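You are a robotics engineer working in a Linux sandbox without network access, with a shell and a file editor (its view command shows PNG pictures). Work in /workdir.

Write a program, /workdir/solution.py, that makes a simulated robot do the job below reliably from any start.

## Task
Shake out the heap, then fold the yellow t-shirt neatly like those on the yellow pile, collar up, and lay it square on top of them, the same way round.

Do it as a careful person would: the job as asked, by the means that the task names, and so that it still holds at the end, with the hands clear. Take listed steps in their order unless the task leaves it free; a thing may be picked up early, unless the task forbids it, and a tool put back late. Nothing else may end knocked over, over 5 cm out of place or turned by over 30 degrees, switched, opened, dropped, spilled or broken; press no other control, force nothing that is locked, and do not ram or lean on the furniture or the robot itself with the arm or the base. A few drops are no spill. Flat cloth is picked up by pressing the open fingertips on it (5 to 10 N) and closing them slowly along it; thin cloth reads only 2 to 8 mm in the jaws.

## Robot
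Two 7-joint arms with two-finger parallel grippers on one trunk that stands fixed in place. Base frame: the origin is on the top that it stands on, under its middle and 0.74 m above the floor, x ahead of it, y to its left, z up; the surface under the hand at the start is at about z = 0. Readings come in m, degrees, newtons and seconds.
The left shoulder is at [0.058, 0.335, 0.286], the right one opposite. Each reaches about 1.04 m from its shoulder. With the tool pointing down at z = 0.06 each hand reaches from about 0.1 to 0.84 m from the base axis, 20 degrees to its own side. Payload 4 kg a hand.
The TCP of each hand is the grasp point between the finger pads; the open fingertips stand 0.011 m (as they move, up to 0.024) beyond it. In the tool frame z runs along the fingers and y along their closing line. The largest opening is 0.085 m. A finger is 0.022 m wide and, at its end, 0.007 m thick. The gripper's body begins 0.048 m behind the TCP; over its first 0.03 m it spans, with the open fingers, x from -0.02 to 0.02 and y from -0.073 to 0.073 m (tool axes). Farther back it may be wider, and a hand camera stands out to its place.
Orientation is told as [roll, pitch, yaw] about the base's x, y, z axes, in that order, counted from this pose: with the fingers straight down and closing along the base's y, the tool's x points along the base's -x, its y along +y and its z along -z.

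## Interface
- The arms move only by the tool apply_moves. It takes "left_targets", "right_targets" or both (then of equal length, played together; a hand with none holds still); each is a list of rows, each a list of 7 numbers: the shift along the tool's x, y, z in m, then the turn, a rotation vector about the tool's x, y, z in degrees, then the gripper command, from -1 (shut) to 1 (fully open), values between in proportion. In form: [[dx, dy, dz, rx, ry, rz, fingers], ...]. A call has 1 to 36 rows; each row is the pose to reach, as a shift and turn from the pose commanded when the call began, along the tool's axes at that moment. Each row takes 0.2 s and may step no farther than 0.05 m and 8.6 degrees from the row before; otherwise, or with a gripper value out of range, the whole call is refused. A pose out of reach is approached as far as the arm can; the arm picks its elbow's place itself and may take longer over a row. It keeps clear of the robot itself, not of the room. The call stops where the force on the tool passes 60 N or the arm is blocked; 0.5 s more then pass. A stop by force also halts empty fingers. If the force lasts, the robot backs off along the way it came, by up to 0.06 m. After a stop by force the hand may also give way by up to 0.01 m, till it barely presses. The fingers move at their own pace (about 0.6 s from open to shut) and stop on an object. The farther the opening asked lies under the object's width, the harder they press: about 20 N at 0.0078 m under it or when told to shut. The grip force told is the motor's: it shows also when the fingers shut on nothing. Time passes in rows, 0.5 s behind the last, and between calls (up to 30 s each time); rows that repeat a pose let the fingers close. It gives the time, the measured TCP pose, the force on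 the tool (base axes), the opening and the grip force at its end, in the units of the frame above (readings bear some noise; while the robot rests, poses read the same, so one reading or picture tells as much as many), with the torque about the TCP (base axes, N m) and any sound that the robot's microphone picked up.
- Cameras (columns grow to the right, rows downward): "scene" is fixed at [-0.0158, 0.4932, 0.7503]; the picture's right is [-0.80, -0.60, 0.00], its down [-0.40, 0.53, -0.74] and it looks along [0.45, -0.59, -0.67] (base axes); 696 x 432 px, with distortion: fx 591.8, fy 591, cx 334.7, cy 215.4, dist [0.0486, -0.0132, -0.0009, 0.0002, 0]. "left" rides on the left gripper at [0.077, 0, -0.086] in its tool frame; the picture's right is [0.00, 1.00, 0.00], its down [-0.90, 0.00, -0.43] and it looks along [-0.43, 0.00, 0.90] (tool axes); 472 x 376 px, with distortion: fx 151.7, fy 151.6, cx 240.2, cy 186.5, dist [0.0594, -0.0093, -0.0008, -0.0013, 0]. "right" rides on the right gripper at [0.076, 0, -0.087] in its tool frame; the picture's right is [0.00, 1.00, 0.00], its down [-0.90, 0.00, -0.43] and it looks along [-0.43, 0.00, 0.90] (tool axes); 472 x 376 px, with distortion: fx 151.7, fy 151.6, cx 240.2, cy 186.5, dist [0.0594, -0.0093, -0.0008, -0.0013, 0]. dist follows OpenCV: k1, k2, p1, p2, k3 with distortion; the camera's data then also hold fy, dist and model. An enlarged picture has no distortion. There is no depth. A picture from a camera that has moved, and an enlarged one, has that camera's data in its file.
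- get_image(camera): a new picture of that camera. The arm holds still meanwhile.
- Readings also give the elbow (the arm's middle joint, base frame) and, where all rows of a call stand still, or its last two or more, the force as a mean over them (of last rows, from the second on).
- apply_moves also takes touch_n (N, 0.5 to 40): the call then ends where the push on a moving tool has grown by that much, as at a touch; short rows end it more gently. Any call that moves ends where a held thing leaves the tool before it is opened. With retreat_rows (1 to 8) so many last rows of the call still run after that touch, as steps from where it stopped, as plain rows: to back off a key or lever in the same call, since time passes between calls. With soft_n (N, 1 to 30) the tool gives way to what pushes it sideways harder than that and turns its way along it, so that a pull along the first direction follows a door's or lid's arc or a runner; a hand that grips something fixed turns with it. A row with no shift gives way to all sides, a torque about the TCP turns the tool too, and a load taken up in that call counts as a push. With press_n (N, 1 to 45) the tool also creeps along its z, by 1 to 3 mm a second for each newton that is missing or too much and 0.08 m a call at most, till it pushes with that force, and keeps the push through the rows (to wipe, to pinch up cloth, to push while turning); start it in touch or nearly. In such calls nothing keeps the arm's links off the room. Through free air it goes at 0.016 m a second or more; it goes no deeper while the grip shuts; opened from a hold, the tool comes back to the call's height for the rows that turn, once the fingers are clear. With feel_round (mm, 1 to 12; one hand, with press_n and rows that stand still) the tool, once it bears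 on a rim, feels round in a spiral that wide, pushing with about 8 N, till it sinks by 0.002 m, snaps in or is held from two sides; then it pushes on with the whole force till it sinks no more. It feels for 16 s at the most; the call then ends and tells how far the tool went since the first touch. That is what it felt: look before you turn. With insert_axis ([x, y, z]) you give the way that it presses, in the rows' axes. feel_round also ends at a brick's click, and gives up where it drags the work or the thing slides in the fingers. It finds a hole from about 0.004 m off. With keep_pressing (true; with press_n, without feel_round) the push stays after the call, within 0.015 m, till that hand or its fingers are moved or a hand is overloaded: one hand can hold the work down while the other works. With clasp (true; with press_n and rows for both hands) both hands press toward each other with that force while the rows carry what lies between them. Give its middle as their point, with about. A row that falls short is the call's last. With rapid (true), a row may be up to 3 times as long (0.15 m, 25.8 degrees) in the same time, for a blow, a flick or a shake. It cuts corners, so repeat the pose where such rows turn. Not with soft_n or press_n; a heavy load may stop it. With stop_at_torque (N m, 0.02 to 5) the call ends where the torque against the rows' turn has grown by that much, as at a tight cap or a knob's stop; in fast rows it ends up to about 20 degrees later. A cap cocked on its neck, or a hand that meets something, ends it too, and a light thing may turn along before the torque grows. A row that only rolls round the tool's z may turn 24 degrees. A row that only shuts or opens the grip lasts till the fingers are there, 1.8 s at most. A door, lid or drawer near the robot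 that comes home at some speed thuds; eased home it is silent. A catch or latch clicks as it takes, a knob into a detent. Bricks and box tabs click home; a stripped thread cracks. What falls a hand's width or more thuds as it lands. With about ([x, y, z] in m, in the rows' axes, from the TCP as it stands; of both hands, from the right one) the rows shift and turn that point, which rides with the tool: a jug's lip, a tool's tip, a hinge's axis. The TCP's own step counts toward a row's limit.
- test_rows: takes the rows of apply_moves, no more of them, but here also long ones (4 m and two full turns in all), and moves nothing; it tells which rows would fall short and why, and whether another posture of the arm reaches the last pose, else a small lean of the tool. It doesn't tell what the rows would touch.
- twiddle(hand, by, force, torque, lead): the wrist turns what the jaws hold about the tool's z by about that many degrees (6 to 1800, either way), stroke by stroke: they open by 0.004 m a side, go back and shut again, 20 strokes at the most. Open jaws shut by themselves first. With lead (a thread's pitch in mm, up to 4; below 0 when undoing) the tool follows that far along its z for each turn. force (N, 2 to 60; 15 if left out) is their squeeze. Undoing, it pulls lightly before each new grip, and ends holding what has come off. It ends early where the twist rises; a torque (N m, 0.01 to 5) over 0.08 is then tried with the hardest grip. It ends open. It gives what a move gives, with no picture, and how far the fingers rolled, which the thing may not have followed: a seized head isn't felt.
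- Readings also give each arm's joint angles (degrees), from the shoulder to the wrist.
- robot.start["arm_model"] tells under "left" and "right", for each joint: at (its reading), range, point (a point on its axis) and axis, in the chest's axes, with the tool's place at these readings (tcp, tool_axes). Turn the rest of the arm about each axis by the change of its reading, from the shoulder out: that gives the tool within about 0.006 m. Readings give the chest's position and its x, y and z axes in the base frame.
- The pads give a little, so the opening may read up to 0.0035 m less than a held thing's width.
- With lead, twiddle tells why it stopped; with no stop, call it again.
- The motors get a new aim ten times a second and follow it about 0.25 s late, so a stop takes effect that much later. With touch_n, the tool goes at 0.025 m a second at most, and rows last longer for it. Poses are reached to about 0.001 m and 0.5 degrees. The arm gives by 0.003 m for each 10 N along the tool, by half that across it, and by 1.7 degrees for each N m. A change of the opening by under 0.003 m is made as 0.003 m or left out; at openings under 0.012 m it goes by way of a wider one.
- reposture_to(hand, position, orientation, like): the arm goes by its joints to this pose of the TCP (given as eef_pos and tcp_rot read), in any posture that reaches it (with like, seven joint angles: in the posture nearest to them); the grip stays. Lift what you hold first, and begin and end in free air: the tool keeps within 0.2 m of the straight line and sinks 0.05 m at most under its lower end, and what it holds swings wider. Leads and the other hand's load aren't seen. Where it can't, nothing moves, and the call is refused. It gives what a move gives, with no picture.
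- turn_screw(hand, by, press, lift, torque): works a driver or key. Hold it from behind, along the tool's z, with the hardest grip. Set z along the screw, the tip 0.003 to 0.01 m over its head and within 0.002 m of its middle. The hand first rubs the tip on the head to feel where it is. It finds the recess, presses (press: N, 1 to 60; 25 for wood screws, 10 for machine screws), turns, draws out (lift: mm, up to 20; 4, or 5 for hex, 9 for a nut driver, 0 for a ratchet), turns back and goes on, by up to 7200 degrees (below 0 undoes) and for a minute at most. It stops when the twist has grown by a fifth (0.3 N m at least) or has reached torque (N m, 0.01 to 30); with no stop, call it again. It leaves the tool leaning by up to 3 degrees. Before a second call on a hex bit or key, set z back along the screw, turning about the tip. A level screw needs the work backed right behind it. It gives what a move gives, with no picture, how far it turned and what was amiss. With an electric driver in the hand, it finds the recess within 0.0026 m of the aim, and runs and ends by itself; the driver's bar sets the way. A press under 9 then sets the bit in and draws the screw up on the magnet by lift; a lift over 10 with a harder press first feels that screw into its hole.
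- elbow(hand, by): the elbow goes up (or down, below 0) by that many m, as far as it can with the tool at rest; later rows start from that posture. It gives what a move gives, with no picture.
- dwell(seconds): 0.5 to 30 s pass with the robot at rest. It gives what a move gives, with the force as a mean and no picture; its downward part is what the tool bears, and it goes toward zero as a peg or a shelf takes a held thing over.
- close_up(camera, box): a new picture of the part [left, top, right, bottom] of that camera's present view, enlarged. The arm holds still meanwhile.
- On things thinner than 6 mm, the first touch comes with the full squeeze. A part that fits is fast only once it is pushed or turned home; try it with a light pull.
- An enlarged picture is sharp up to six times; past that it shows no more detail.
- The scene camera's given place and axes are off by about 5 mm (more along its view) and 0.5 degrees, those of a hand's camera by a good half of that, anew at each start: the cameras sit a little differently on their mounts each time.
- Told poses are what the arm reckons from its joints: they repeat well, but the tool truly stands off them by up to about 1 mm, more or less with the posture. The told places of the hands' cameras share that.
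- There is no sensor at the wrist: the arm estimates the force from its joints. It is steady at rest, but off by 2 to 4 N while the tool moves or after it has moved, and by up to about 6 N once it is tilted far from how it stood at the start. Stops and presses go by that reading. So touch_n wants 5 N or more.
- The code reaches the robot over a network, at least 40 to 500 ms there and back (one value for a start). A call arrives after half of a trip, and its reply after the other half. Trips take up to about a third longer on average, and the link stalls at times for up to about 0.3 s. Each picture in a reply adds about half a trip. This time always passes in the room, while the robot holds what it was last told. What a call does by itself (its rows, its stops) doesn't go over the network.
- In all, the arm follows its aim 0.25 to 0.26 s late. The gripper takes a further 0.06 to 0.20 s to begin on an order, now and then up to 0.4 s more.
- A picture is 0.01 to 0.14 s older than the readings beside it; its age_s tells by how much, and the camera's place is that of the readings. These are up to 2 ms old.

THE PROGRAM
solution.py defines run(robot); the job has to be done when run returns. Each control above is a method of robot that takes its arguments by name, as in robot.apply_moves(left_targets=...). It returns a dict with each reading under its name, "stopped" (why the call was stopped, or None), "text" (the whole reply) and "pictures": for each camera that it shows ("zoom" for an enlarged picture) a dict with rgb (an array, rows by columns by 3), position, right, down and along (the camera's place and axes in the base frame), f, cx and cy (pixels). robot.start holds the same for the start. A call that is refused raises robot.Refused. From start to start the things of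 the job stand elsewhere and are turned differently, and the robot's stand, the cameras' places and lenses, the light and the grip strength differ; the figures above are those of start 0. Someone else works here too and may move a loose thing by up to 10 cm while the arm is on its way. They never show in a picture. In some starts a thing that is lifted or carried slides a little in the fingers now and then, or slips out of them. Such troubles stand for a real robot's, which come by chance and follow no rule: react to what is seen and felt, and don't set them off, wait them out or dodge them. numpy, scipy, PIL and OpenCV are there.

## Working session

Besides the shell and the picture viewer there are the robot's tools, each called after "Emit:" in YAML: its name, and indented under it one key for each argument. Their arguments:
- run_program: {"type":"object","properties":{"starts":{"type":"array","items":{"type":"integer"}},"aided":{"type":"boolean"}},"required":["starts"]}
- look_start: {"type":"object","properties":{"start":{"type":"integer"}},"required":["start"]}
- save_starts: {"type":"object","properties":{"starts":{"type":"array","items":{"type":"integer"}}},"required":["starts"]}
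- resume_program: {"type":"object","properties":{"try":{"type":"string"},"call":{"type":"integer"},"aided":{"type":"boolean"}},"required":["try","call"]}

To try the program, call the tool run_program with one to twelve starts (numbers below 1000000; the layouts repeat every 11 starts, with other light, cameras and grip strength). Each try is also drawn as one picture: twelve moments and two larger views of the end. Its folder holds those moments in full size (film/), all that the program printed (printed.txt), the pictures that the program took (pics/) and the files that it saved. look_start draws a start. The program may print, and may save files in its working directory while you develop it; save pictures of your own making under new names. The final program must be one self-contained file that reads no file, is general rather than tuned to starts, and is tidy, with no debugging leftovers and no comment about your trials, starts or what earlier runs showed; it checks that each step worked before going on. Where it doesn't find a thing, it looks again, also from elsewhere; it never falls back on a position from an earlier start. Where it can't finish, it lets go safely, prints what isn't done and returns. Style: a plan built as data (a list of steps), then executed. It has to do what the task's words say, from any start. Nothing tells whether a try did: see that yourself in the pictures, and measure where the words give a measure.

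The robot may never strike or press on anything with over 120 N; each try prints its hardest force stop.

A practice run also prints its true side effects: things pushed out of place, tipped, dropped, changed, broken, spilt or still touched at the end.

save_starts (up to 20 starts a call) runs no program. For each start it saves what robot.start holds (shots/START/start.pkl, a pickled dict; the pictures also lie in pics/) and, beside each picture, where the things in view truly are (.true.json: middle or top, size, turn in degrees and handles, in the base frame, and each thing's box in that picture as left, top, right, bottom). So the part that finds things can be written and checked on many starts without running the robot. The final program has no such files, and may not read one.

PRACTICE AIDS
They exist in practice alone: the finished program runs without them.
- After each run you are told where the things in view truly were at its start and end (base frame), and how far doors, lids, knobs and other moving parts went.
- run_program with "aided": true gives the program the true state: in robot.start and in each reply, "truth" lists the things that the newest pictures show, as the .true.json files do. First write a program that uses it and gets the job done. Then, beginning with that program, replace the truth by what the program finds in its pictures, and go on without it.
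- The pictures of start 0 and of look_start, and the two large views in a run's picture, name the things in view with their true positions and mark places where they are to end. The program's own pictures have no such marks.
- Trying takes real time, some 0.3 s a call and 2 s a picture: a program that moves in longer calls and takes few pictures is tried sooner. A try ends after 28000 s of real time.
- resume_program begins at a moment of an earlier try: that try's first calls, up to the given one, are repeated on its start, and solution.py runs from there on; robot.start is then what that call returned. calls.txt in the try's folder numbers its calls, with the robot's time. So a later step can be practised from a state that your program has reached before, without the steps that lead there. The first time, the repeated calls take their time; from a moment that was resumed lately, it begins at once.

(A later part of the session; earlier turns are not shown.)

View /workdir/tmp/m.png

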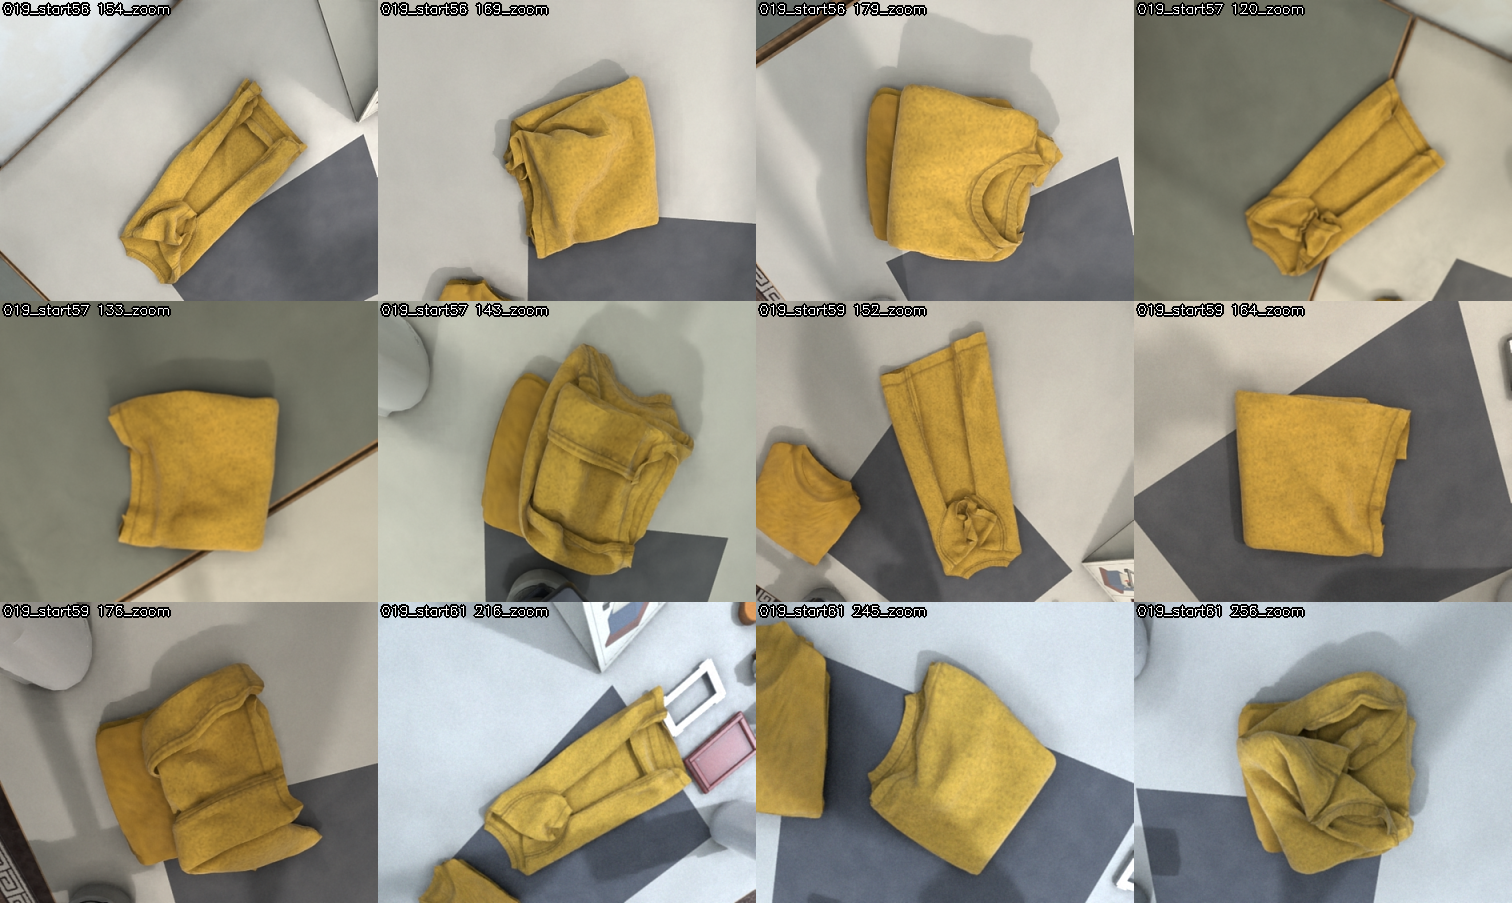

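```bash
cd /workdir; ls; wc -l src/*.py
```

```text
__pycache__
build.sh
core.py
dev.py
dev2.py
dev_main.py
fake.py
fk.sh
geo.py
hooks.py
kin.py
old_survey.py
pics
rig0.py
runs
shots
show.py
solution.py
src
start0
strip.py
t_arm.py
t_ik.py
t_lay.py
t_map.py
t_tr.py
tmp
tools.py
   69 src/a_base.py
  341 src/b_arms.py
   93 src/c_see.py
  105 src/d_room.py
  184 src/e_cloth.py
  185 src/f_haul.py
  107 src/g_layout.py
  119 src/h_handle.py
  195 src/i_job.py
 1398 total
```

```bash
cd /workdir; cat src/a_base.py src/b_arms.py
```

```text
"""Shake out a heaped t-shirt, fold it and lay it on the pile, collar up.

Lengths are in metres and angles in degrees, in the base frame. A hand's pose is
(x, y, z, yaw, lean x, lean y): where its closed fingertips are, how it is turned about the
vertical, and how far its fingers point away from straight down, toward x and y.
"""
import contextlib
import itertools
from collections import namedtuple
from functools import partial

import cv2
import numpy as np
from scipy import ndimage
from scipy.interpolate import interp1d
from scipy.linalg import block_diag
from scipy.spatial.transform import Rotation
from scipy.stats import theilslopes

HANDS = ("left", "right")
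SIDES = np.array([1.0, -1.0])


class Trouble(Exception):
    """A step did not work."""


# ---------------------------------------------------------------- plane geometry

def vec(*values):
    return np.array(values, float)


def length(v):
    return np.linalg.norm(v, axis=-1)


def unit(v):
    return v / np.maximum(length(v), 1e-9)[..., None]


def dot(a, b):
    return (a * b).sum(-1)


def across(v):
    """The vector turned a quarter turn to the left."""
    return np.stack([-v[..., 1], v[..., 0]], -1)


def bearing(v):
    return np.degrees(np.arctan2(v[..., 1], v[..., 0]))


def toward(angle):
    return np.stack([np.cos(np.radians(angle)), np.sin(np.radians(angle))], -1)


def wrapped(angle, about=0.0):
    return about + (angle - about + 180) % 360 - 180


def raised(xy, z):
    return np.concatenate([xy, np.broadcast_to(z, xy.shape[:-1])[..., None]], -1)


def excess(value):
    return np.maximum(value, 0.0)


# ---------------------------------------------------------------- the arms

SHOULDERS = vec((0.058, 0.335, 0.286), (0.058, -0.335, 0.286))
UPPER_ARM, FOREARM = 0.421, 0.314
FINGERTIP = 0.024                    # closed fingertips beyond the TCP
WRIST = 0.31 + FINGERTIP             # wrist centre behind the fingertips
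WIDE_OPEN = 0.085
JOINT_ENDS = vec(165, 120, 60, 141, 150, 113, 165)   # beyond these an arm is about to wind up
# Balls that enclose a hand: x, y, z in tool axes from the fingertips, and radius.
HAND_BALLS = vec((0, 0.022, -0.014, 0.013), (0, -0.022, -0.014, 0.013),
                 (0, 0.034, -0.05, 0.018), (0, -0.034, -0.05, 0.018),
                 (0, 0.044, -0.09, 0.024), (0, -0.044, -0.09, 0.024),
                 (0.072, 0, -0.125, 0.03), (0.055, 0, -0.21, 0.04), (0, 0, -0.135, 0.044),
                 (0, 0, -0.195, 0.047), (0, 0, -0.265, 0.047), (0, 0, -WRIST, 0.052))
FOREARM_BALLS, UPPER_ARM_BALLS = (0.25, 0.5, 0.75, 1), (0.2, 0.4, 0.6, 0.8)
RADII = np.r_[HAND_BALLS[:, 3], 0.045, 0.045, 0.045, 0.055, 0.05, 0.05, 0.05, 0.05]
LOWER_ARM = slice(0, 16)
UP = vec(0, 0, 1)
# The robot's fixed parts as capsules (end, end, radius): two columns and the post.
TRUNK = [(vec(0.06, 0.33, 0), vec(0.06, 0.33, 0.29), 0.052),
         (vec(0.06, -0.33, 0), vec(0.06, -0.33, 0.29), 0.052),
         (vec(0, 0, 0), vec(0, 0, 0.03), 0.052),
         (vec(0.02, 0, 0.06), vec(-0.1, 0, 0.06), 0.04),
         (vec(0.01, 0, 0.07), vec(-0.19, 0, 0.92), 0.028)]

# How far a pose may stray from its aim at unit cost: place, yaw, lean across the closing
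# line and lean along it.
LOOSE = (0.15, 120, 40, 40)
VIEWING = (0.03, 120, 8, 8)
CARRYING = (0.001, 30, 30, 30)
LAYING = (0.001, 15, 15, 15)
PINCHING = (0.001, 8, 14, 1.5)
PLUCKING = (0.001, 70, 20, 1.5)
FIXED = (1e-4, 0.05, 0.05, 0.05)

Aim = namedtuple("Aim", "pose slack")


def aim(xy, z, yaw, slack, lean=(0, 0)):
    return Aim(vec(*xy, z, yaw, *lean), slack)


def tool_axes(pose):
    """The tool's x, y and z axes as the rows of a matrix."""
    lean = np.radians(pose[..., 4:6])
    tilt = length(lean)[..., None]
    sine, versine = np.sinc(tilt / np.pi), np.sinc(tilt / (2 * np.pi)) ** 2 / 2
    level = toward(pose[..., 3])
    axes = []
    for axis in (-level, across(level)):
        share = dot(lean, axis)[..., None]
        axes.append(np.concatenate([axis - versine * share * lean, sine * share], -1))
    return np.stack(axes + [np.concatenate([lean * sine, -np.cos(tilt)], -1)], -2)


def natural_yaw(hand, xy):
    """The yaw at which the last joint is in the middle of its range."""
    return bearing(xy - SHOULDERS[hand, :2]) + 180


def crossing(left, right):
    """How far the line between the hands is turned from that which keeps each arm on its side."""
    middle = (left + right) / 2
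    natural = unit(middle - SHOULDERS[1, :2]) - unit(middle - SHOULDERS[0, :2])
    return wrapped(bearing(left - right) - bearing(natural))


def posture(poses, elbows):
    """Both arms, with the elbows toward given ways: enclosing balls, reach, wrist bend and twist."""
    axes = tool_axes(poses)
    hand = poses[..., None, :3] + HAND_BALLS[:, :3] @ axes
    wrist = hand[..., -1, :]
    reach, out = length(wrist - SHOULDERS), unit(wrist - SHOULDERS)
    span = np.clip(reach, 0.15, UPPER_ARM + FOREARM - 0.005)[..., None]
    along = (span ** 2 + UPPER_ARM ** 2 - FOREARM ** 2) / (2 * span)
    aside = unit(elbows - out * dot(out, elbows)[..., None])
    elbow = SHOULDERS + out * along + aside * np.sqrt(excess(UPPER_ARM ** 2 - along ** 2))
    links = [wrist + (elbow - wrist) * part for part in FOREARM_BALLS]
    links += [elbow + (SHOULDERS - elbow) * part for part in UPPER_ARM_BALLS]
    forearm = unit(wrist - elbow)
    bend = np.degrees(np.arccos(np.clip(dot(forearm, axes[..., 2, :]), -1, 1)))
    hinge, plain = np.cross(forearm, axes[..., 2, :]), np.cross(aside, out)
    hinge = hinge * dot(hinge, plain)[..., None] + 0.05 * plain
    twist = np.degrees(np.arctan2(dot(hinge, axes[..., 0, :]), -dot(hinge, axes[..., 1, :])))
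    twist = wrapped(twist, poses[..., 3] - bearing(out) - 180)
    return np.concatenate([hand, np.stack(links, -2)], -2), reach, bend, twist


def trunk_distance(points):
    gaps = []
    for start, end, radius in TRUNK:
        part = np.clip(dot(points - start, end - start) / dot(end - start, end - start), 0, 1)
        gaps.append(length(points - start - part[..., None] * (end - start)) - radius)
    return np.min(gaps, 0)


def strain(poses, room, elbows=UP, caution=0):
    """How far pairs of poses go beyond the arms' limits and clearances; about 1 is harmless."""
    balls, reach, bend, twist = posture(poses, elbows)
    left, right = balls[..., 0, :, :], balls[..., 1, :, :]
    squares = (dot(left, left)[..., None] + dot(right, right)[..., None, :]
               - 2 * left @ right.swapaxes(-1, -2))
    apart = np.sqrt(excess(squares)) - RADII[:, None] - RADII
    lower, radii = balls[..., LOWER_ARM, :], RADII[LOWER_ARM]
    gap = 0.018 + 0.01 * caution
    terms = [excess(reach - 0.695 + 0.01 * caution) / 0.005, excess(0.285 - reach) / 0.006,
             excess(bend - 106 + 4 * caution) / 2.5, excess(20 - bend) / 10,
             excess(abs(twist) - 135 + 15 * caution) / 8, twist / 250,
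             excess(abs(crossing(poses[..., 0, :2], poses[..., 1, :2])) - 105) / 6,
             excess(gap - apart.min(-1)) / 0.005, excess(gap - apart.min(-2)) / 0.005,
             excess(gap - trunk_distance(lower) + radii) / 0.005,
             excess(0.008 - lower[..., 2:, 2] + radii[2:]) / 0.004]
    if room:
        terms.append(room.crowding(lower, radii))
    return np.concatenate([term.reshape(poses.shape[:-2] + (-1,)) for term in terms], -1)


def fit_path(aims, straining, stiffness=1.0):
    """Poses as near to the aims (a list of pairs) as the strain allows, and what they cost."""
    wanted = np.array([[one.pose for one in pair] for pair in aims])
    slack = np.array([[one.slack for one in pair] for pair in aims], float)
    scale = np.tile(vec(0.04, 0.04, 0.04, 18, 14, 14), 2)
    count = len(aims)

    def misfit(shift):
        poses = wanted + (shift * scale).reshape(shift.shape[:-1] + (2, 6))
        level, level_aim = toward(poses[..., 3]), toward(wanted[..., 3])
        off = [(poses[..., k] - wanted[..., k]) / slack[..., k // 3] for k in range(4)]
        off.append((dot(poses[..., 4:], level) - dot(wanted[..., 4:], level_aim)) / slack[..., 2])
        off.append((dot(poses[..., 4:], across(level)) - dot(wanted[..., 4:], across(level_aim)))
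                   / slack[..., 3])
        return np.concatenate(off + [straining(poses)], -1)

    steps = np.kron(np.diff(np.eye(count), axis=0), np.eye(12)) * stiffness
    smooth = steps.T @ steps

    def cost(shift):
        return (misfit(shift) ** 2).sum() + shift.ravel() @ smooth @ shift.ravel()

    shift = np.zeros((count, 12))
    best, damping = cost(shift), 0.3
    for _ in range(40):
        now = misfit(shift)
        slope = (misfit(shift + 1e-3 * np.eye(12)[:, None]) - now).transpose(1, 0, 2) / 1e-3
        matrix = smooth + block_diag(*(slope @ slope.transpose(0, 2, 1)))
        gradient = (slope @ now[..., None]).ravel() + smooth @ shift.ravel()
        while damping < 1e4:
            change = np.linalg.solve(matrix + damping * np.eye(len(matrix)), -gradient)
            trial = shift + change.reshape(count, 12)
            gain = best - cost(trial)
            if gain > 0:
                shift, best, damping = trial, best - gain, damping / 3
                break
            damping = damping * 5 + 0.05
        if gain < 0.003 * best + 0.01:
            break
    return wanted + (shift * scale).reshape(count, 2, 6), best


class Joints:
    """Foresees where the elbows go: the arms follow the hands with the least joint motion."""

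    def __init__(self, start):
        self.at, self.points, self.axes, self.tcp, self.tool = (
            np.array([start["arm_model"][name][key] for name in HANDS])
            for key in ("at", "point", "axis", "tcp", "tool_axes"))
        self.chest = vec(*start["chest position"])

    def forward(self, angles):
        """The joints' points and axes, the TCP and the tool's axes, of both arms."""
        turns = (self.axes * (angles - self.at)[..., None]).reshape(-1, 3)
        turns = Rotation.from_rotvec(-turns, degrees=True).as_matrix().reshape(2, 7, 3, 3)
        turn, shift, points, axes = np.eye(3), self.chest, [], []
        for k in range(7):
            points.append(self.points[:, k, None] @ turn + shift)
            axes.append(self.axes[:, k, None] @ turn)
            turn = turns[:, k] @ turn
            shift = points[-1] - self.points[:, k, None] @ turn
        return np.hstack(points), np.hstack(axes), self.tcp[:, None] @ turn + shift, self.tool @ turn

    def along(self, angles, path):
        """The ways from shoulder to elbow and the joint angles at each pose of a path."""
        elbows, track = [], []
        for before, pose in zip(np.concatenate([path[:1], path]), path):
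            for part in (0.25, 0.5, 0.75, 1):
                points, axes, tcp, tool = self.forward(angles)
                goal = before + (pose - before) * part
                wanted = tool_axes(goal)
                error = np.c_[goal[:, :3] - FINGERTIP * wanted[:, 2] - tcp[:, 0],
                              np.cross(tool, wanted).sum(1) / 2]
                slopes = np.concatenate([np.cross(axes, tcp - points), axes], -1)
                push = np.linalg.solve(slopes.swapaxes(1, 2) @ slopes + 2e-4 * np.eye(6), error[..., None])
                angles = angles + np.degrees(slopes @ push)[..., 0]
                angles[:, 3] = np.maximum(angles[:, 3], 20)
            elbows.append(self.forward(angles)[0][:, 3] - SHOULDERS)
            track.append(angles)
        return np.array(elbows), np.array(track)


class Arms:
    """Moves the two hands along paths that keep clear of the robot and the room."""

    def __init__(self, robot):
        self.robot = robot
        self.reading = robot.start
        self.joints = Joints(robot.start)
        self.room = None
        self.opening = vec(*(self.width(hand) for hand in (0, 1)))

    def width(self, hand):
        return self.reading[HANDS[hand] + "_gripper_width"]

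    def force(self, hand):
        return vec(*self.reading[HANDS[hand] + "_wrist_force"])

    def angles(self):
        return np.array([self.reading[name + "_joint angles"] for name in HANDS], float)

    def poses(self):
        poses = np.zeros((2, 6))
        for hand, name in enumerate(HANDS):
            turn = Rotation.from_euler("xyz", self.reading[name + "_tcp_rot"], degrees=True)
            axes = (turn.as_matrix() * vec(-1, 1, -1)).T
            pose = poses[hand]
            pose[:3] = vec(*self.reading[name + "_eef_pos"]) + FINGERTIP * axes[2]
            pose[4:] = unit(axes[2, :2]) * np.degrees(np.arccos(np.clip(-axes[2, 2], -1, 1)))
            yaw = bearing(tool_axes(pose)[:2] @ axes[0] * vec(1, -1))
            twist = self.angles()[hand, 6] * (2 * hand - 1)
            pose[3] = wrapped(yaw, natural_yaw(hand, (pose[:3] - WRIST * axes[2])[:2]) + twist)
        return poses

    def play(self, poses, openings=None, hands=(0, 1), **options):
        """Runs through pairs of poses, one row each. Tells whether they were in reach."""
        poses = np.array(poses)
        openings = np.broadcast_to(self.opening if openings is None else openings, (len(poses), 2))
        while len(poses):
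            now = self.poses()
            turned = abs(poses[:, :, 3:] - now[:, 3:]).sum(-1).max(-1)
            count = max(1, min(36, np.argmax(np.append(turned, 999) > 170)))
            rows = {}
            for hand in hands:
                start, axes = tool_axes(now[hand]), tool_axes(poses[:count, hand])
                shift = poses[:count, hand, :3] - now[hand, :3] - FINGERTIP * (axes[:, 2] - start[2])
                turn = Rotation.from_matrix(start @ axes.transpose(0, 2, 1)).as_rotvec(degrees=True)
                fingers = np.clip(2 * openings[:count, hand] / WIDE_OPEN - 1, -1, 1)
                rows[HANDS[hand] + "_targets"] = np.c_[shift @ start.T, turn, fingers].tolist()
            self.reading = self.robot.apply_moves(**rows, **options)
            self.opening = openings[count - 1].copy()
            if self.reading["stopped"]:
                raise Trouble(str(self.reading["stopped"]))
            if "out of reach" in self.reading["text"]:
                return False
            poses, openings = poses[count:], openings[count:]
        return True

    def follow(self, path, speed=1.0, opening=None, rest=0):
        """Goes through the poses of a path in even rows. Tells whether the hands arrived."""
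        steps = np.diff(path, axis=0)
        rows = np.maximum(length(steps[..., :3]) / (0.044 * speed), length(steps[..., 3:]) / 7.2)
        clock = np.r_[0, np.cumsum(rows.max(-1) + 1e-6)]
        ticks = np.linspace(0, clock[-1], int(np.ceil(clock[-1])) + 1)[1:]
        self.play(interp1d(clock, path, axis=0)(np.r_[ticks, [clock[-1]] * rest]), opening)
        off = self.poses() - path[-1]
        return length(off[:, :3]).max() < 0.01 and length(off[:, 4:]).max() < 6

    def plan(self, route, caution):
        """A path along a route of {hand: aim}; a hand without an aim only keeps out of the way.

        Also gives the stage that each pose leads to.
        """
        last = [Aim(pose, FIXED) for pose in self.poses()]
        aims, stages = [last], [0]
        for number, stage in enumerate(route):
            goal = [stage.get(hand, Aim(last[hand].pose, LOOSE)) for hand in (0, 1)]
            steps = np.array([b.pose - a.pose for a, b in zip(last, goal)])
            count = int(max(length(steps[:, :3]).max() / 0.07, length(steps[:, 3:]).max() / 25)) + 1
            for k in range(1, count):
                aims.append([Aim(a.pose + step * k / count, np.maximum(a.slack, b.slack))
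                             for a, b, step in zip(last, goal, steps)])
            aims.append(goal)
            stages += [number] * count
            last = goal
        path, _ = fit_path(aims, partial(strain, room=self.room, caution=caution))
        strains = strain(path, self.room).max(-1)
        if strains.max() > max(5, strains[0] + 1):
            raise Trouble("there is no clear way for the arms")
        return path, stages

    def clear_run(self, path):
        """How many steps of a path the arms can take before a sinking elbow strains them."""
        elbows, angles = self.joints.along(self.angles(), path)
        strains = np.maximum(strain(path, self.room, elbows).max(-1),
                             2.5 + (abs(angles) - JOINT_ENDS).max((1, 2)) / 3)
        harmless = strains < np.maximum(strain(path, self.room).max(-1) + 1, 2.5)
        return np.argmin(np.append(harmless[1:], False))

    def go(self, route, **options):
        """Follows a route, raising the elbows where needed; plans anew where an arm falls short."""
        for caution in range(3):
            path, stages = self.plan(route, caution)
            done = 0
            while done < len(path) - 1:
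                steps = self.clear_run(path[done:])
                if steps < 2 and done + steps < len(path) - 1 and self.raise_elbows():
                    steps = self.clear_run(path[done:])
                if not self.follow(path[done:done + max(steps, 1) + 1], **options):
                    break
                done += max(steps, 1)
            else:
                return
            reached = length(path[..., :3] - self.poses()[:, :3]).sum(-1).argmin()
            route = route[stages[min(reached + 1, len(path) - 1)]:]
            self.raise_elbows()
        raise Trouble("a hand fell short")

    def raise_elbows(self):
        """Tells whether an elbow was low enough to be raised."""
        highest = posture(self.poses(), UP)[0][:, LOWER_ARM.stop - 1, 2]
        gains = highest - [self.reading[name + "_elbow"][2] for name in HANDS]
        for hand in np.flatnonzero(gains > 0.006):
            self.reading = self.robot.elbow(hand=HANDS[hand], by=float(gains[hand]))
        return gains.max() > 0.006

    def untwist(self):
        """Brings arms whose joints have wound up back to their plain posture, high in free air."""
        for hand, name in enumerate(HANDS):
            angles, pose = self.angles()[hand], self.poses()[hand]
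            if abs(angles[[2, 4]]).max() > 55 or angles[5] < 0:
                wrist = pose[:3] - WRIST * tool_axes(pose)[2]
                heading = natural_yaw(hand, wrist[:2]) - 180
                sense, twist = 2 * hand - 1, wrapped(pose[3] - heading - 180)
                like = vec(heading * sense, 0, 0, angles[3], 0, 90, twist * sense)
                with contextlib.suppress(self.robot.Refused):
                    self.reading = self.robot.reposture_to(
                        hand=name, position=self.reading[name + "_eef_pos"],
                        orientation=self.reading[name + "_tcp_rot"], like=like.tolist())

    def picture(self, hand):
        return self.robot.get_image(camera=HANDS[hand])["pictures"][HANDS[hand]]
```

```bash
cd /workdir; cat src/c_see.py src/d_room.py src/e_cloth.py
```

```text
# ---------------------------------------------------------------- pictures

def disc(radius):
    return cv2.getStructuringElement(cv2.MORPH_ELLIPSE, (2 * radius + 1,) * 2)


def morph(mask, operation, radius):
    return cv2.morphologyEx(mask.astype(np.uint8), operation, disc(radius)).astype(bool)


def blur(image, sigma):
    return cv2.GaussianBlur(image.astype(np.float32), (0, 0), sigma)


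def pieces(mask, least):
    """The connected parts of a mask that have so many cells, the largest first."""
    labels, _ = ndimage.label(mask)
    sizes = np.bincount(labels.ravel())[1:]
    return [labels == k + 1 for k in np.argsort(-sizes) if sizes[k] >= least]


def project(picture, points):
    """Columns and rows of points in a hand's picture, and which of them it shows."""
    offset = points - picture["position"]
    depth = offset @ picture["along"]
    x, y = (np.clip(offset @ picture[axis] / np.maximum(depth, 1e-3), -2, 2)
            for axis in ("right", "down"))
    past_fingers = (y < 0.12) | (abs(x) > 0.42 + 1.6 * y) | (abs(x) < 0.3) & (y < 0.55)
    shown = (depth > 0.01) & past_fingers
    if "dist" in picture:
        k1, k2, p1, p2, _ = picture["dist"]
        r2 = np.minimum(x * x + y * y, 4.5)
        gain = 1 + k1 * r2 + k2 * r2 * r2
        x, y = (x * gain + 2 * p1 * x * y + p2 * (r2 + 2 * x * x),
                y * gain + 2 * p2 * x * y + p1 * (r2 + 2 * y * y))
    column = picture["f"] * x + picture["cx"]
    row = picture.get("fy", picture["f"]) * y + picture["cy"]
    height, width = picture["rgb"].shape[:2]
    shown &= (column > 1) & (column < width - 2) & (row > 1) & (row < height - 2)
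    return column.astype(np.float32), row.astype(np.float32), shown


def brightness(picture):
    return np.log(picture["rgb"].astype(np.float32) + 25).mean(-1)


def is_yellow(rgb):
    hue, saturation, value = cv2.split(cv2.cvtColor(rgb, cv2.COLOR_RGB2HSV))
    return (hue >= 15) & (hue <= 32) & (saturation > 120) & (value > 35)


class Place(namedtuple("Place", "centre angle")):
    """A frame on the table. For a shirt, its first axis points from the hem to the collar."""

    def at(self, ahead, left=0.0):
        axis = toward(self.angle)
        return (self.centre + axis * np.asarray(ahead)[..., None]
                + across(axis) * np.asarray(left)[..., None])

    def local(self, xy):
        axis = toward(self.angle)
        return np.stack([dot(xy - self.centre, axis), dot(xy - self.centre, across(axis))], -1)


class Grid:
    """Square cells on the table, about the centre of a place."""

    def __init__(self, place, half, cell):
        self.place, self.half, self.cell = place, half, cell
        self.ticks = np.arange(-half, half + cell / 2, cell)
        self.xy = place.at(*np.meshgrid(self.ticks, self.ticks, indexing="ij"))

    def index(self, xy):
        return (self.place.local(xy) + self.half) / self.cell

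    def sample(self, field, xy):
        index = np.moveaxis(self.index(xy), -1, 0)
        return ndimage.map_coordinates(field, index, output=float, order=1, mode="nearest")

    def view(self, picture, z=0.0, image=None):
        """A picture as it falls on the cells at a height, and which cells it shows."""
        column, row, shown = project(picture, raised(self.xy, z))
        image = picture["rgb"] if image is None else image
        return cv2.remap(image, column, row, cv2.INTER_LINEAR), shown

    def clearance(self, mask):
        """The distance of each cell from the mask, below zero inside it."""
        if not mask.any():
            return np.full(mask.shape, 2 * self.half)
        return self.cell * (ndimage.distance_transform_edt(~mask)
                            - ndimage.distance_transform_edt(mask))


# ---------------------------------------------------------------- the room

MAP = Grid(Place(vec(0.2, 0), 0.0), 0.8, 0.005)
CLUTTER_TOP = 0.045


def yellow_things(pictures):
    """Masks of the yellow things on the map, as most pictures see them."""
    views = [MAP.view(picture, 0.025) for picture in pictures]
    votes = sum(is_yellow(rgb) & shown for rgb, shown in views)
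    count = sum(shown.astype(int) for _, shown in views)
    return pieces(morph(votes > 0.4 * np.maximum(count, 1), cv2.MORPH_OPEN, 2), 300)


def plain_surfaces(pictures):
    """Masks of the bare table and of walls, from pairs of pictures taken at once.

    Both are free of edges, but only on the table does the faint shading of a pair agree.
    """
    edges, shades, seen = [], [], []
    for picture in pictures:
        light = blur(np.log(picture["rgb"] + 25.0), 1.1)
        edge = np.sqrt((cv2.Sobel(light, -1, 1, 0) ** 2 + cv2.Sobel(light, -1, 0, 1) ** 2).mean(-1))
        layers, shown = MAP.view(picture, 0.0, np.dstack([edge / 8, light.mean(-1)]))
        edges.append(layers[..., 0])
        shades.append(layers[..., 1])
        seen.append(shown & (length(MAP.xy - picture["position"][:2]) < 0.75))
    usual_edge = np.ma.median(np.ma.array(edges, mask=~np.array(seen)), axis=0).filled(1)
    plain = morph(usual_edge < 0.014, cv2.MORPH_OPEN, 3)
    inner = morph(plain, cv2.MORPH_ERODE, 3)
    shading = []
    for edge, shade, shown in zip(edges, shades, seen):
        weight = inner & shown & (edge < 0.03)
        fine, coarse = (blur(shade * weight, s) / (blur(weight, s) + 1e-6) for s in (1.5, 5))
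        shading.append(np.clip(fine - coarse, -0.01, 0.01) * weight)
    first, second = np.array(shading[0::2]), np.array(shading[1::2])
    shared = (first != 0) & (second != 0)
    table, walls = np.zeros_like(plain), np.zeros_like(plain)
    for piece in pieces(plain, 100):
        a, b = first[shared & piece], second[shared & piece]
        if a @ b > 0.45 * np.sqrt((a @ a) * (b @ b)):
            table |= piece
        elif piece.sum() > 3000 and len(a) > 1000:
            walls |= piece
    return table, walls


def surface_points(pictures):
    """Points in space on which several pictures, taken near one another, agree."""
    main = pictures[0]
    details = [blur(light, 1.2) - blur(light, 3.2) for light in map(brightness, pictures)]
    energy = blur(details[0] ** 2, 3)
    height, width = energy.shape
    pixels = np.stack(np.meshgrid(np.arange(width), np.arange(height)), -1).astype(np.float32)
    lens = vec((main["f"], 0, main["cx"]), (0, main["fy"], main["cy"]), (0, 0, 1))
    flat = cv2.undistortPoints(pixels.reshape(-1, 1, 2), lens, vec(*main["dist"]))
    rays = main["along"] + flat.reshape(height, width, 2) @ vec(main["right"], main["down"])
    usable = project(main, main["position"] + rays)[2] & (energy > 0.02 ** 2) & (rays[..., 2] < -0.2)
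    rays /= np.maximum(-rays[..., 2:], 0.2)
    best, found = np.zeros((height, width)), np.zeros((height, width, 3))
    for z in np.arange(-0.03, 0.33, 0.012):
        points, match = main["position"] + rays * (main["position"][2] - z), usable
        for picture, detail in zip(pictures[1:], details[1:]):
            column, row, shown = project(picture, points)
            other = cv2.remap(detail, column, row, cv2.INTER_LINEAR)
            likeness = blur(details[0] * other, 3) / np.sqrt(energy * blur(other ** 2, 3) + 1e-9)
            match = np.minimum(match, likeness * shown)
        better = match > best
        best[better], found[better] = match[better], points[better]
    return found[best > 0.85]


class Room:
    """Where the table is bare, and where low things, tall things and walls stand."""

    def __init__(self, pictures, points, yellow):
        table, walls = plain_surfaces(pictures)
        cloth = morph(yellow, cv2.MORPH_DILATE, 7)
        tops = np.zeros(table.shape)
        cells = np.clip(MAP.index(points[:, :2]).round().astype(int), 0, len(tops) - 1)
        np.maximum.at(tops, tuple(cells.T), points[:, 2])
        tops[cloth | (trunk_distance(raised(MAP.xy, 0.1)) < 0.04)] = 0
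        tall = np.zeros_like(table)
        for piece in pieces(morph(tops > 0.08, cv2.MORPH_CLOSE, 2), 80):
            tall |= piece
        self.top = tops[tall].max(initial=0) + 0.02
        self.from_tall = MAP.clearance(tall)
        self.from_walls = MAP.clearance(walls) - 0.02
        self.table = (morph(table | cloth, cv2.MORPH_CLOSE, 5) & (self.from_tall > 0.04)
                      & (self.from_walls > 0) & (trunk_distance(raised(MAP.xy, 0.03)) > 0.01))
        self.from_clutter = MAP.clearance(~self.table)

    def set_pile(self, pile):
        covered = (abs(pile.local(MAP.xy)) < PILE_SIZE / 2 + 0.012).all(-1)
        self.from_clutter = MAP.clearance(~self.table | covered)

    def crowding(self, centres, radii):
        """How much too near balls are to each kind of thing; about 1 is harmless."""
        xy, z = centres[..., :2], centres[..., 2]
        gaps = (np.maximum(MAP.sample(self.from_clutter, xy) + 0.012, z - CLUTTER_TOP),
                np.maximum(MAP.sample(self.from_tall, xy), z - self.top) - 0.035,
                MAP.sample(self.from_walls, xy) - 0.03)
        return np.concatenate([excess(radii - gap) / 0.007 for gap in gaps], -1)


# ---------------------------------------------------------------- the shirts

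PILE_SIZE = vec(0.2, 0.18)           # a folded shirt: collar to fold, side to side
PILE_TOP = 0.04
NECKLINE = 0.025                     # least contrast of a front neckline
HALF_LENGTH, HALF_WIDTH = 0.195, 0.146
ARMHOLE = vec(0.095, 0.135)          # middle of the armhole seam, from the middle of the shirt


class Outline:
    """A yellow thing in a picture, seen from above."""

    def __init__(self, picture, grid, mask, shown):
        self.picture, self.grid, self.mask = picture, grid, mask
        self.points = grid.xy[mask]
        self.centre = self.points.mean(0)
        self.area = len(self.points) * grid.cell ** 2
        rim = morph(mask, cv2.MORPH_DILATE, 2)
        self.whole = shown[rim].all() and not (rim[[0, -1]].any() or rim[:, [0, -1]].any())
        self.edge = grid.xy[mask & ~ndimage.binary_erosion(mask)]

    def covers(self, xy):
        return self.grid.sample(self.mask.view(np.uint8), xy)

    def farthest(self, score):
        """The point of the edge that scores most."""
        return self.edge[np.argmax(score)]

    def inside(self, tip):
        """The spot at which to pinch a tip."""
        return self.points[length(self.points - tip) < 0.03].mean(0)

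    def corners(self):
        """The sharp tips of the outline."""
        kernel = disc(15).astype(np.float32)
        share = cv2.filter2D(self.mask.astype(np.float32), -1, kernel / kernel.sum())
        share = self.grid.sample(share, self.edge)
        found = []
        for k in np.argsort(share):
            if share[k] < 0.42 and all(length(self.edge[k] - tip) > 0.04 for tip in found):
                found.append(self.edge[k])
        return found

    def rectangle(self):
        """The place and size of the smallest rectangle around it."""
        centre, size, angle = cv2.minAreaRect(self.edge.astype(np.float32))
        return Place(vec(*centre), angle), vec(*size) + self.grid.cell


def find_outline(picture, centre, z, half, pile=None):
    """The outline of the yellow thing about a point, leaving out the pile; None if there is none."""
    grid = Grid(Place(centre, 0.0), half, 0.002)
    rgb, shown = grid.view(picture, z)
    yellow = is_yellow(rgb) & shown
    if pile:
        eye = picture["position"]
        for level in (0.0, PILE_TOP):
            xy = eye[:2] + (grid.xy - eye[:2]) * (eye[2] - level) / (eye[2] - z)
            yellow &= (abs(pile.local(xy)) > PILE_SIZE / 2 + 0.008).any(-1)
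    found = pieces(morph(yellow, cv2.MORPH_OPEN, 2), 1500)
    if not found:
        return None
    nearness = np.exp(-(length(grid.xy - centre) / 0.15) ** 2)
    mask = max(found, key=lambda piece: nearness[piece].sum())
    return Outline(picture, grid, ndimage.binary_fill_holes(mask), shown)


def neckline_contrast(picture, collar, z):
    """How dark a line runs where a front neckline would, below a place at the collar's tips."""
    sweep, size = np.meshgrid(np.linspace(-65, 65, 41), np.linspace(0.04, 0.095, 45))
    light, best = blur(brightness(picture), 0.8), 0.0
    for ahead, left, wide in itertools.product((-0.01, 0, 0.01), np.linspace(-0.012, 0.012, 7),
                                               (0.72, 0.8, 0.9)):
        curve = toward(sweep) * size[..., None]
        xy = collar.at(ahead - curve[..., 0], left + wide * curve[..., 1])
        column, row, _ = project(picture, raised(xy, z))
        rings = cv2.remap(light, column, row, cv2.INTER_LINEAR)
        rings = ndimage.gaussian_filter1d(rings, 4, axis=0) - rings
        best = max(best, np.median(rings, 1)[5:-5].max())
    return best


def as_pile(outline):
    """The place of a neat pile with its collar ahead, or None if the outline is no such thing."""
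    place, size = outline.rectangle()
    if not outline.whole or abs(size - PILE_SIZE.mean()).max() > 0.04 or outline.area < 0.84 * size.prod():
        return None
    ways = [Place(place.centre, wrapped(place.angle + 90 * k)) for k in range(4)]
    contrast = [neckline_contrast(outline.picture, Place(way.at(size[k % 2] / 2), way.angle), PILE_TOP)
                for k, way in enumerate(ways)]
    return ways[np.argmax(contrast)] if max(contrast) > NECKLINE else None


def patch(place, ahead, left):
    """Points that fill a rectangle, given by its ranges in a place's frame."""
    return place.at(*np.meshgrid(np.linspace(*ahead, 15), np.linspace(*left, 15)))


def find_hem(outline):
    """The place of a shirt whose hem end lies open in the outline, or None."""
    best, found = 0.16, None
    for a, b in itertools.permutations(outline.corners(), 2):
        half = length(a - b) / 2
        if not 0.12 < half < 0.16:
            continue
        hem = Place((a + b) / 2, bearing(a - b) - 90)
        wrong = (2 * (1 - outline.covers(patch(hem, (0.015, 0.15), (0.012 - half, half - 0.012))).mean())
                 + outline.covers(patch(hem, (-0.045, -0.018), (-half, half))).mean()
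                 + sum(outline.covers(patch(hem, (0, 0.12), (side * 0.165, side * 0.19))).mean()
                       for side in (1, -1)) / 2
                 + abs(half - HALF_WIDTH) * 3)
        if wrong < best:
            best, found = wrong, Place(hem.at(HALF_LENGTH), hem.angle)
    return found and centred(outline, found)


def extent(outline, place, axis, stations):
    """Where the cloth begins and ends along an axis of a place, at stations on the other axis."""
    points = place.local(outline.points)
    rows = [points[abs(points[:, 1 - axis] - station) < 0.004, axis] for station in stations]
    return np.array([(row.min(), row.max()) if len(row) else (0, 0) for row in rows])


def centred(outline, place):
    """A shirt's place, set true by the sides of its lower half and by its hem."""
    stations = np.linspace(-0.17, -0.06, 9)
    slope, offset = theilslopes(extent(outline, place, 1, stations).mean(1), stations)[:2]
    place = Place(place.at(0, offset), place.angle + np.degrees(np.arctan(slope)))
    hem = np.median(extent(outline, place, 0, np.linspace(-0.07, 0.07, 7))[:, 0])
    return Place(place.at(hem + HALF_LENGTH), place.angle)


def lies_flat(outline, place):
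    """Whether the whole shirt lies open at a place, with both sleeves out."""
    points = place.local(outline.points)
    body = outline.covers(patch(place, (-0.18, 0.135), (-0.125, 0.125))).mean()
    sleeves = min((points[:, 1] * side > HALF_WIDTH + 0.008).sum() for side in (1, -1))
    return (body > 0.97 and abs(points[:, 0].max() - HALF_LENGTH) < 0.028
            and sleeves * outline.grid.cell ** 2 > 0.0012)


def face_of(outline, place):
    """0 for a shirt that lies flat and face down, 1 for one face up, None if it is not flat."""
    if not lies_flat(outline, place):
        return None
    points = place.local(outline.points)
    collar = Place(place.at(points[abs(points[:, 1]) < 0.07, 0].max()), place.angle)
    return int(neckline_contrast(outline.picture, collar, 0.004) > NECKLINE)


def hem_corners(outline, place):
    """The spots at which to pinch the ends of the hem."""
    stations = SIDES * (HALF_WIDTH - 0.022)
    return place.at(extent(outline, place, 0, stations)[:, 0] + 0.026, stations + SIDES * 0.006)


def cuff_of(outline, place, side):
    """The middle of a sleeve's end."""
    points = place.local(outline.points)
    sleeve = outline.points[(points[:, 1] * side > HALF_WIDTH + 0.004) & (points[:, 0] > -0.02)]
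    way = unit(sleeve.mean(0) - place.at(ARMHOLE[0], side * (ARMHOLE[1] - 0.04)))
    reach = sleeve @ way
    end = sleeve[reach > reach.max() - 0.025]
    middle = end.mean(0)
    return middle + way * ((end - middle)[abs((end - middle) @ across(way)) < 0.012] @ way).max(initial=0)


def next_tips(outline, left_at):
    """Two tips by which to lift a shirt that was last laid down by one or two of its tips."""
    farthest = outline.farthest
    if len(left_at) == 1:
        far = farthest(length(outline.edge - left_at[0]))
        return far, farthest(length(outline.edge - far))
    line = Place(left_at.mean(0), bearing(left_at[0] - left_at[1]))
    along, depth = line.local(outline.edge).T
    depth = depth * np.sign(line.local(outline.centre)[1])
    corners = [farthest(depth + side * 0.55 * along) for side in (1, -1)]
    depths = abs(line.local(vec(*corners))[:, 1])
    if length(corners[0] - corners[1]) > 0.17 and depths.min() > 0.24:
        return corners
    far = farthest(depth)
    return far, farthest(length(outline.edge - far) - 2 * excess(depth - 0.05))
```

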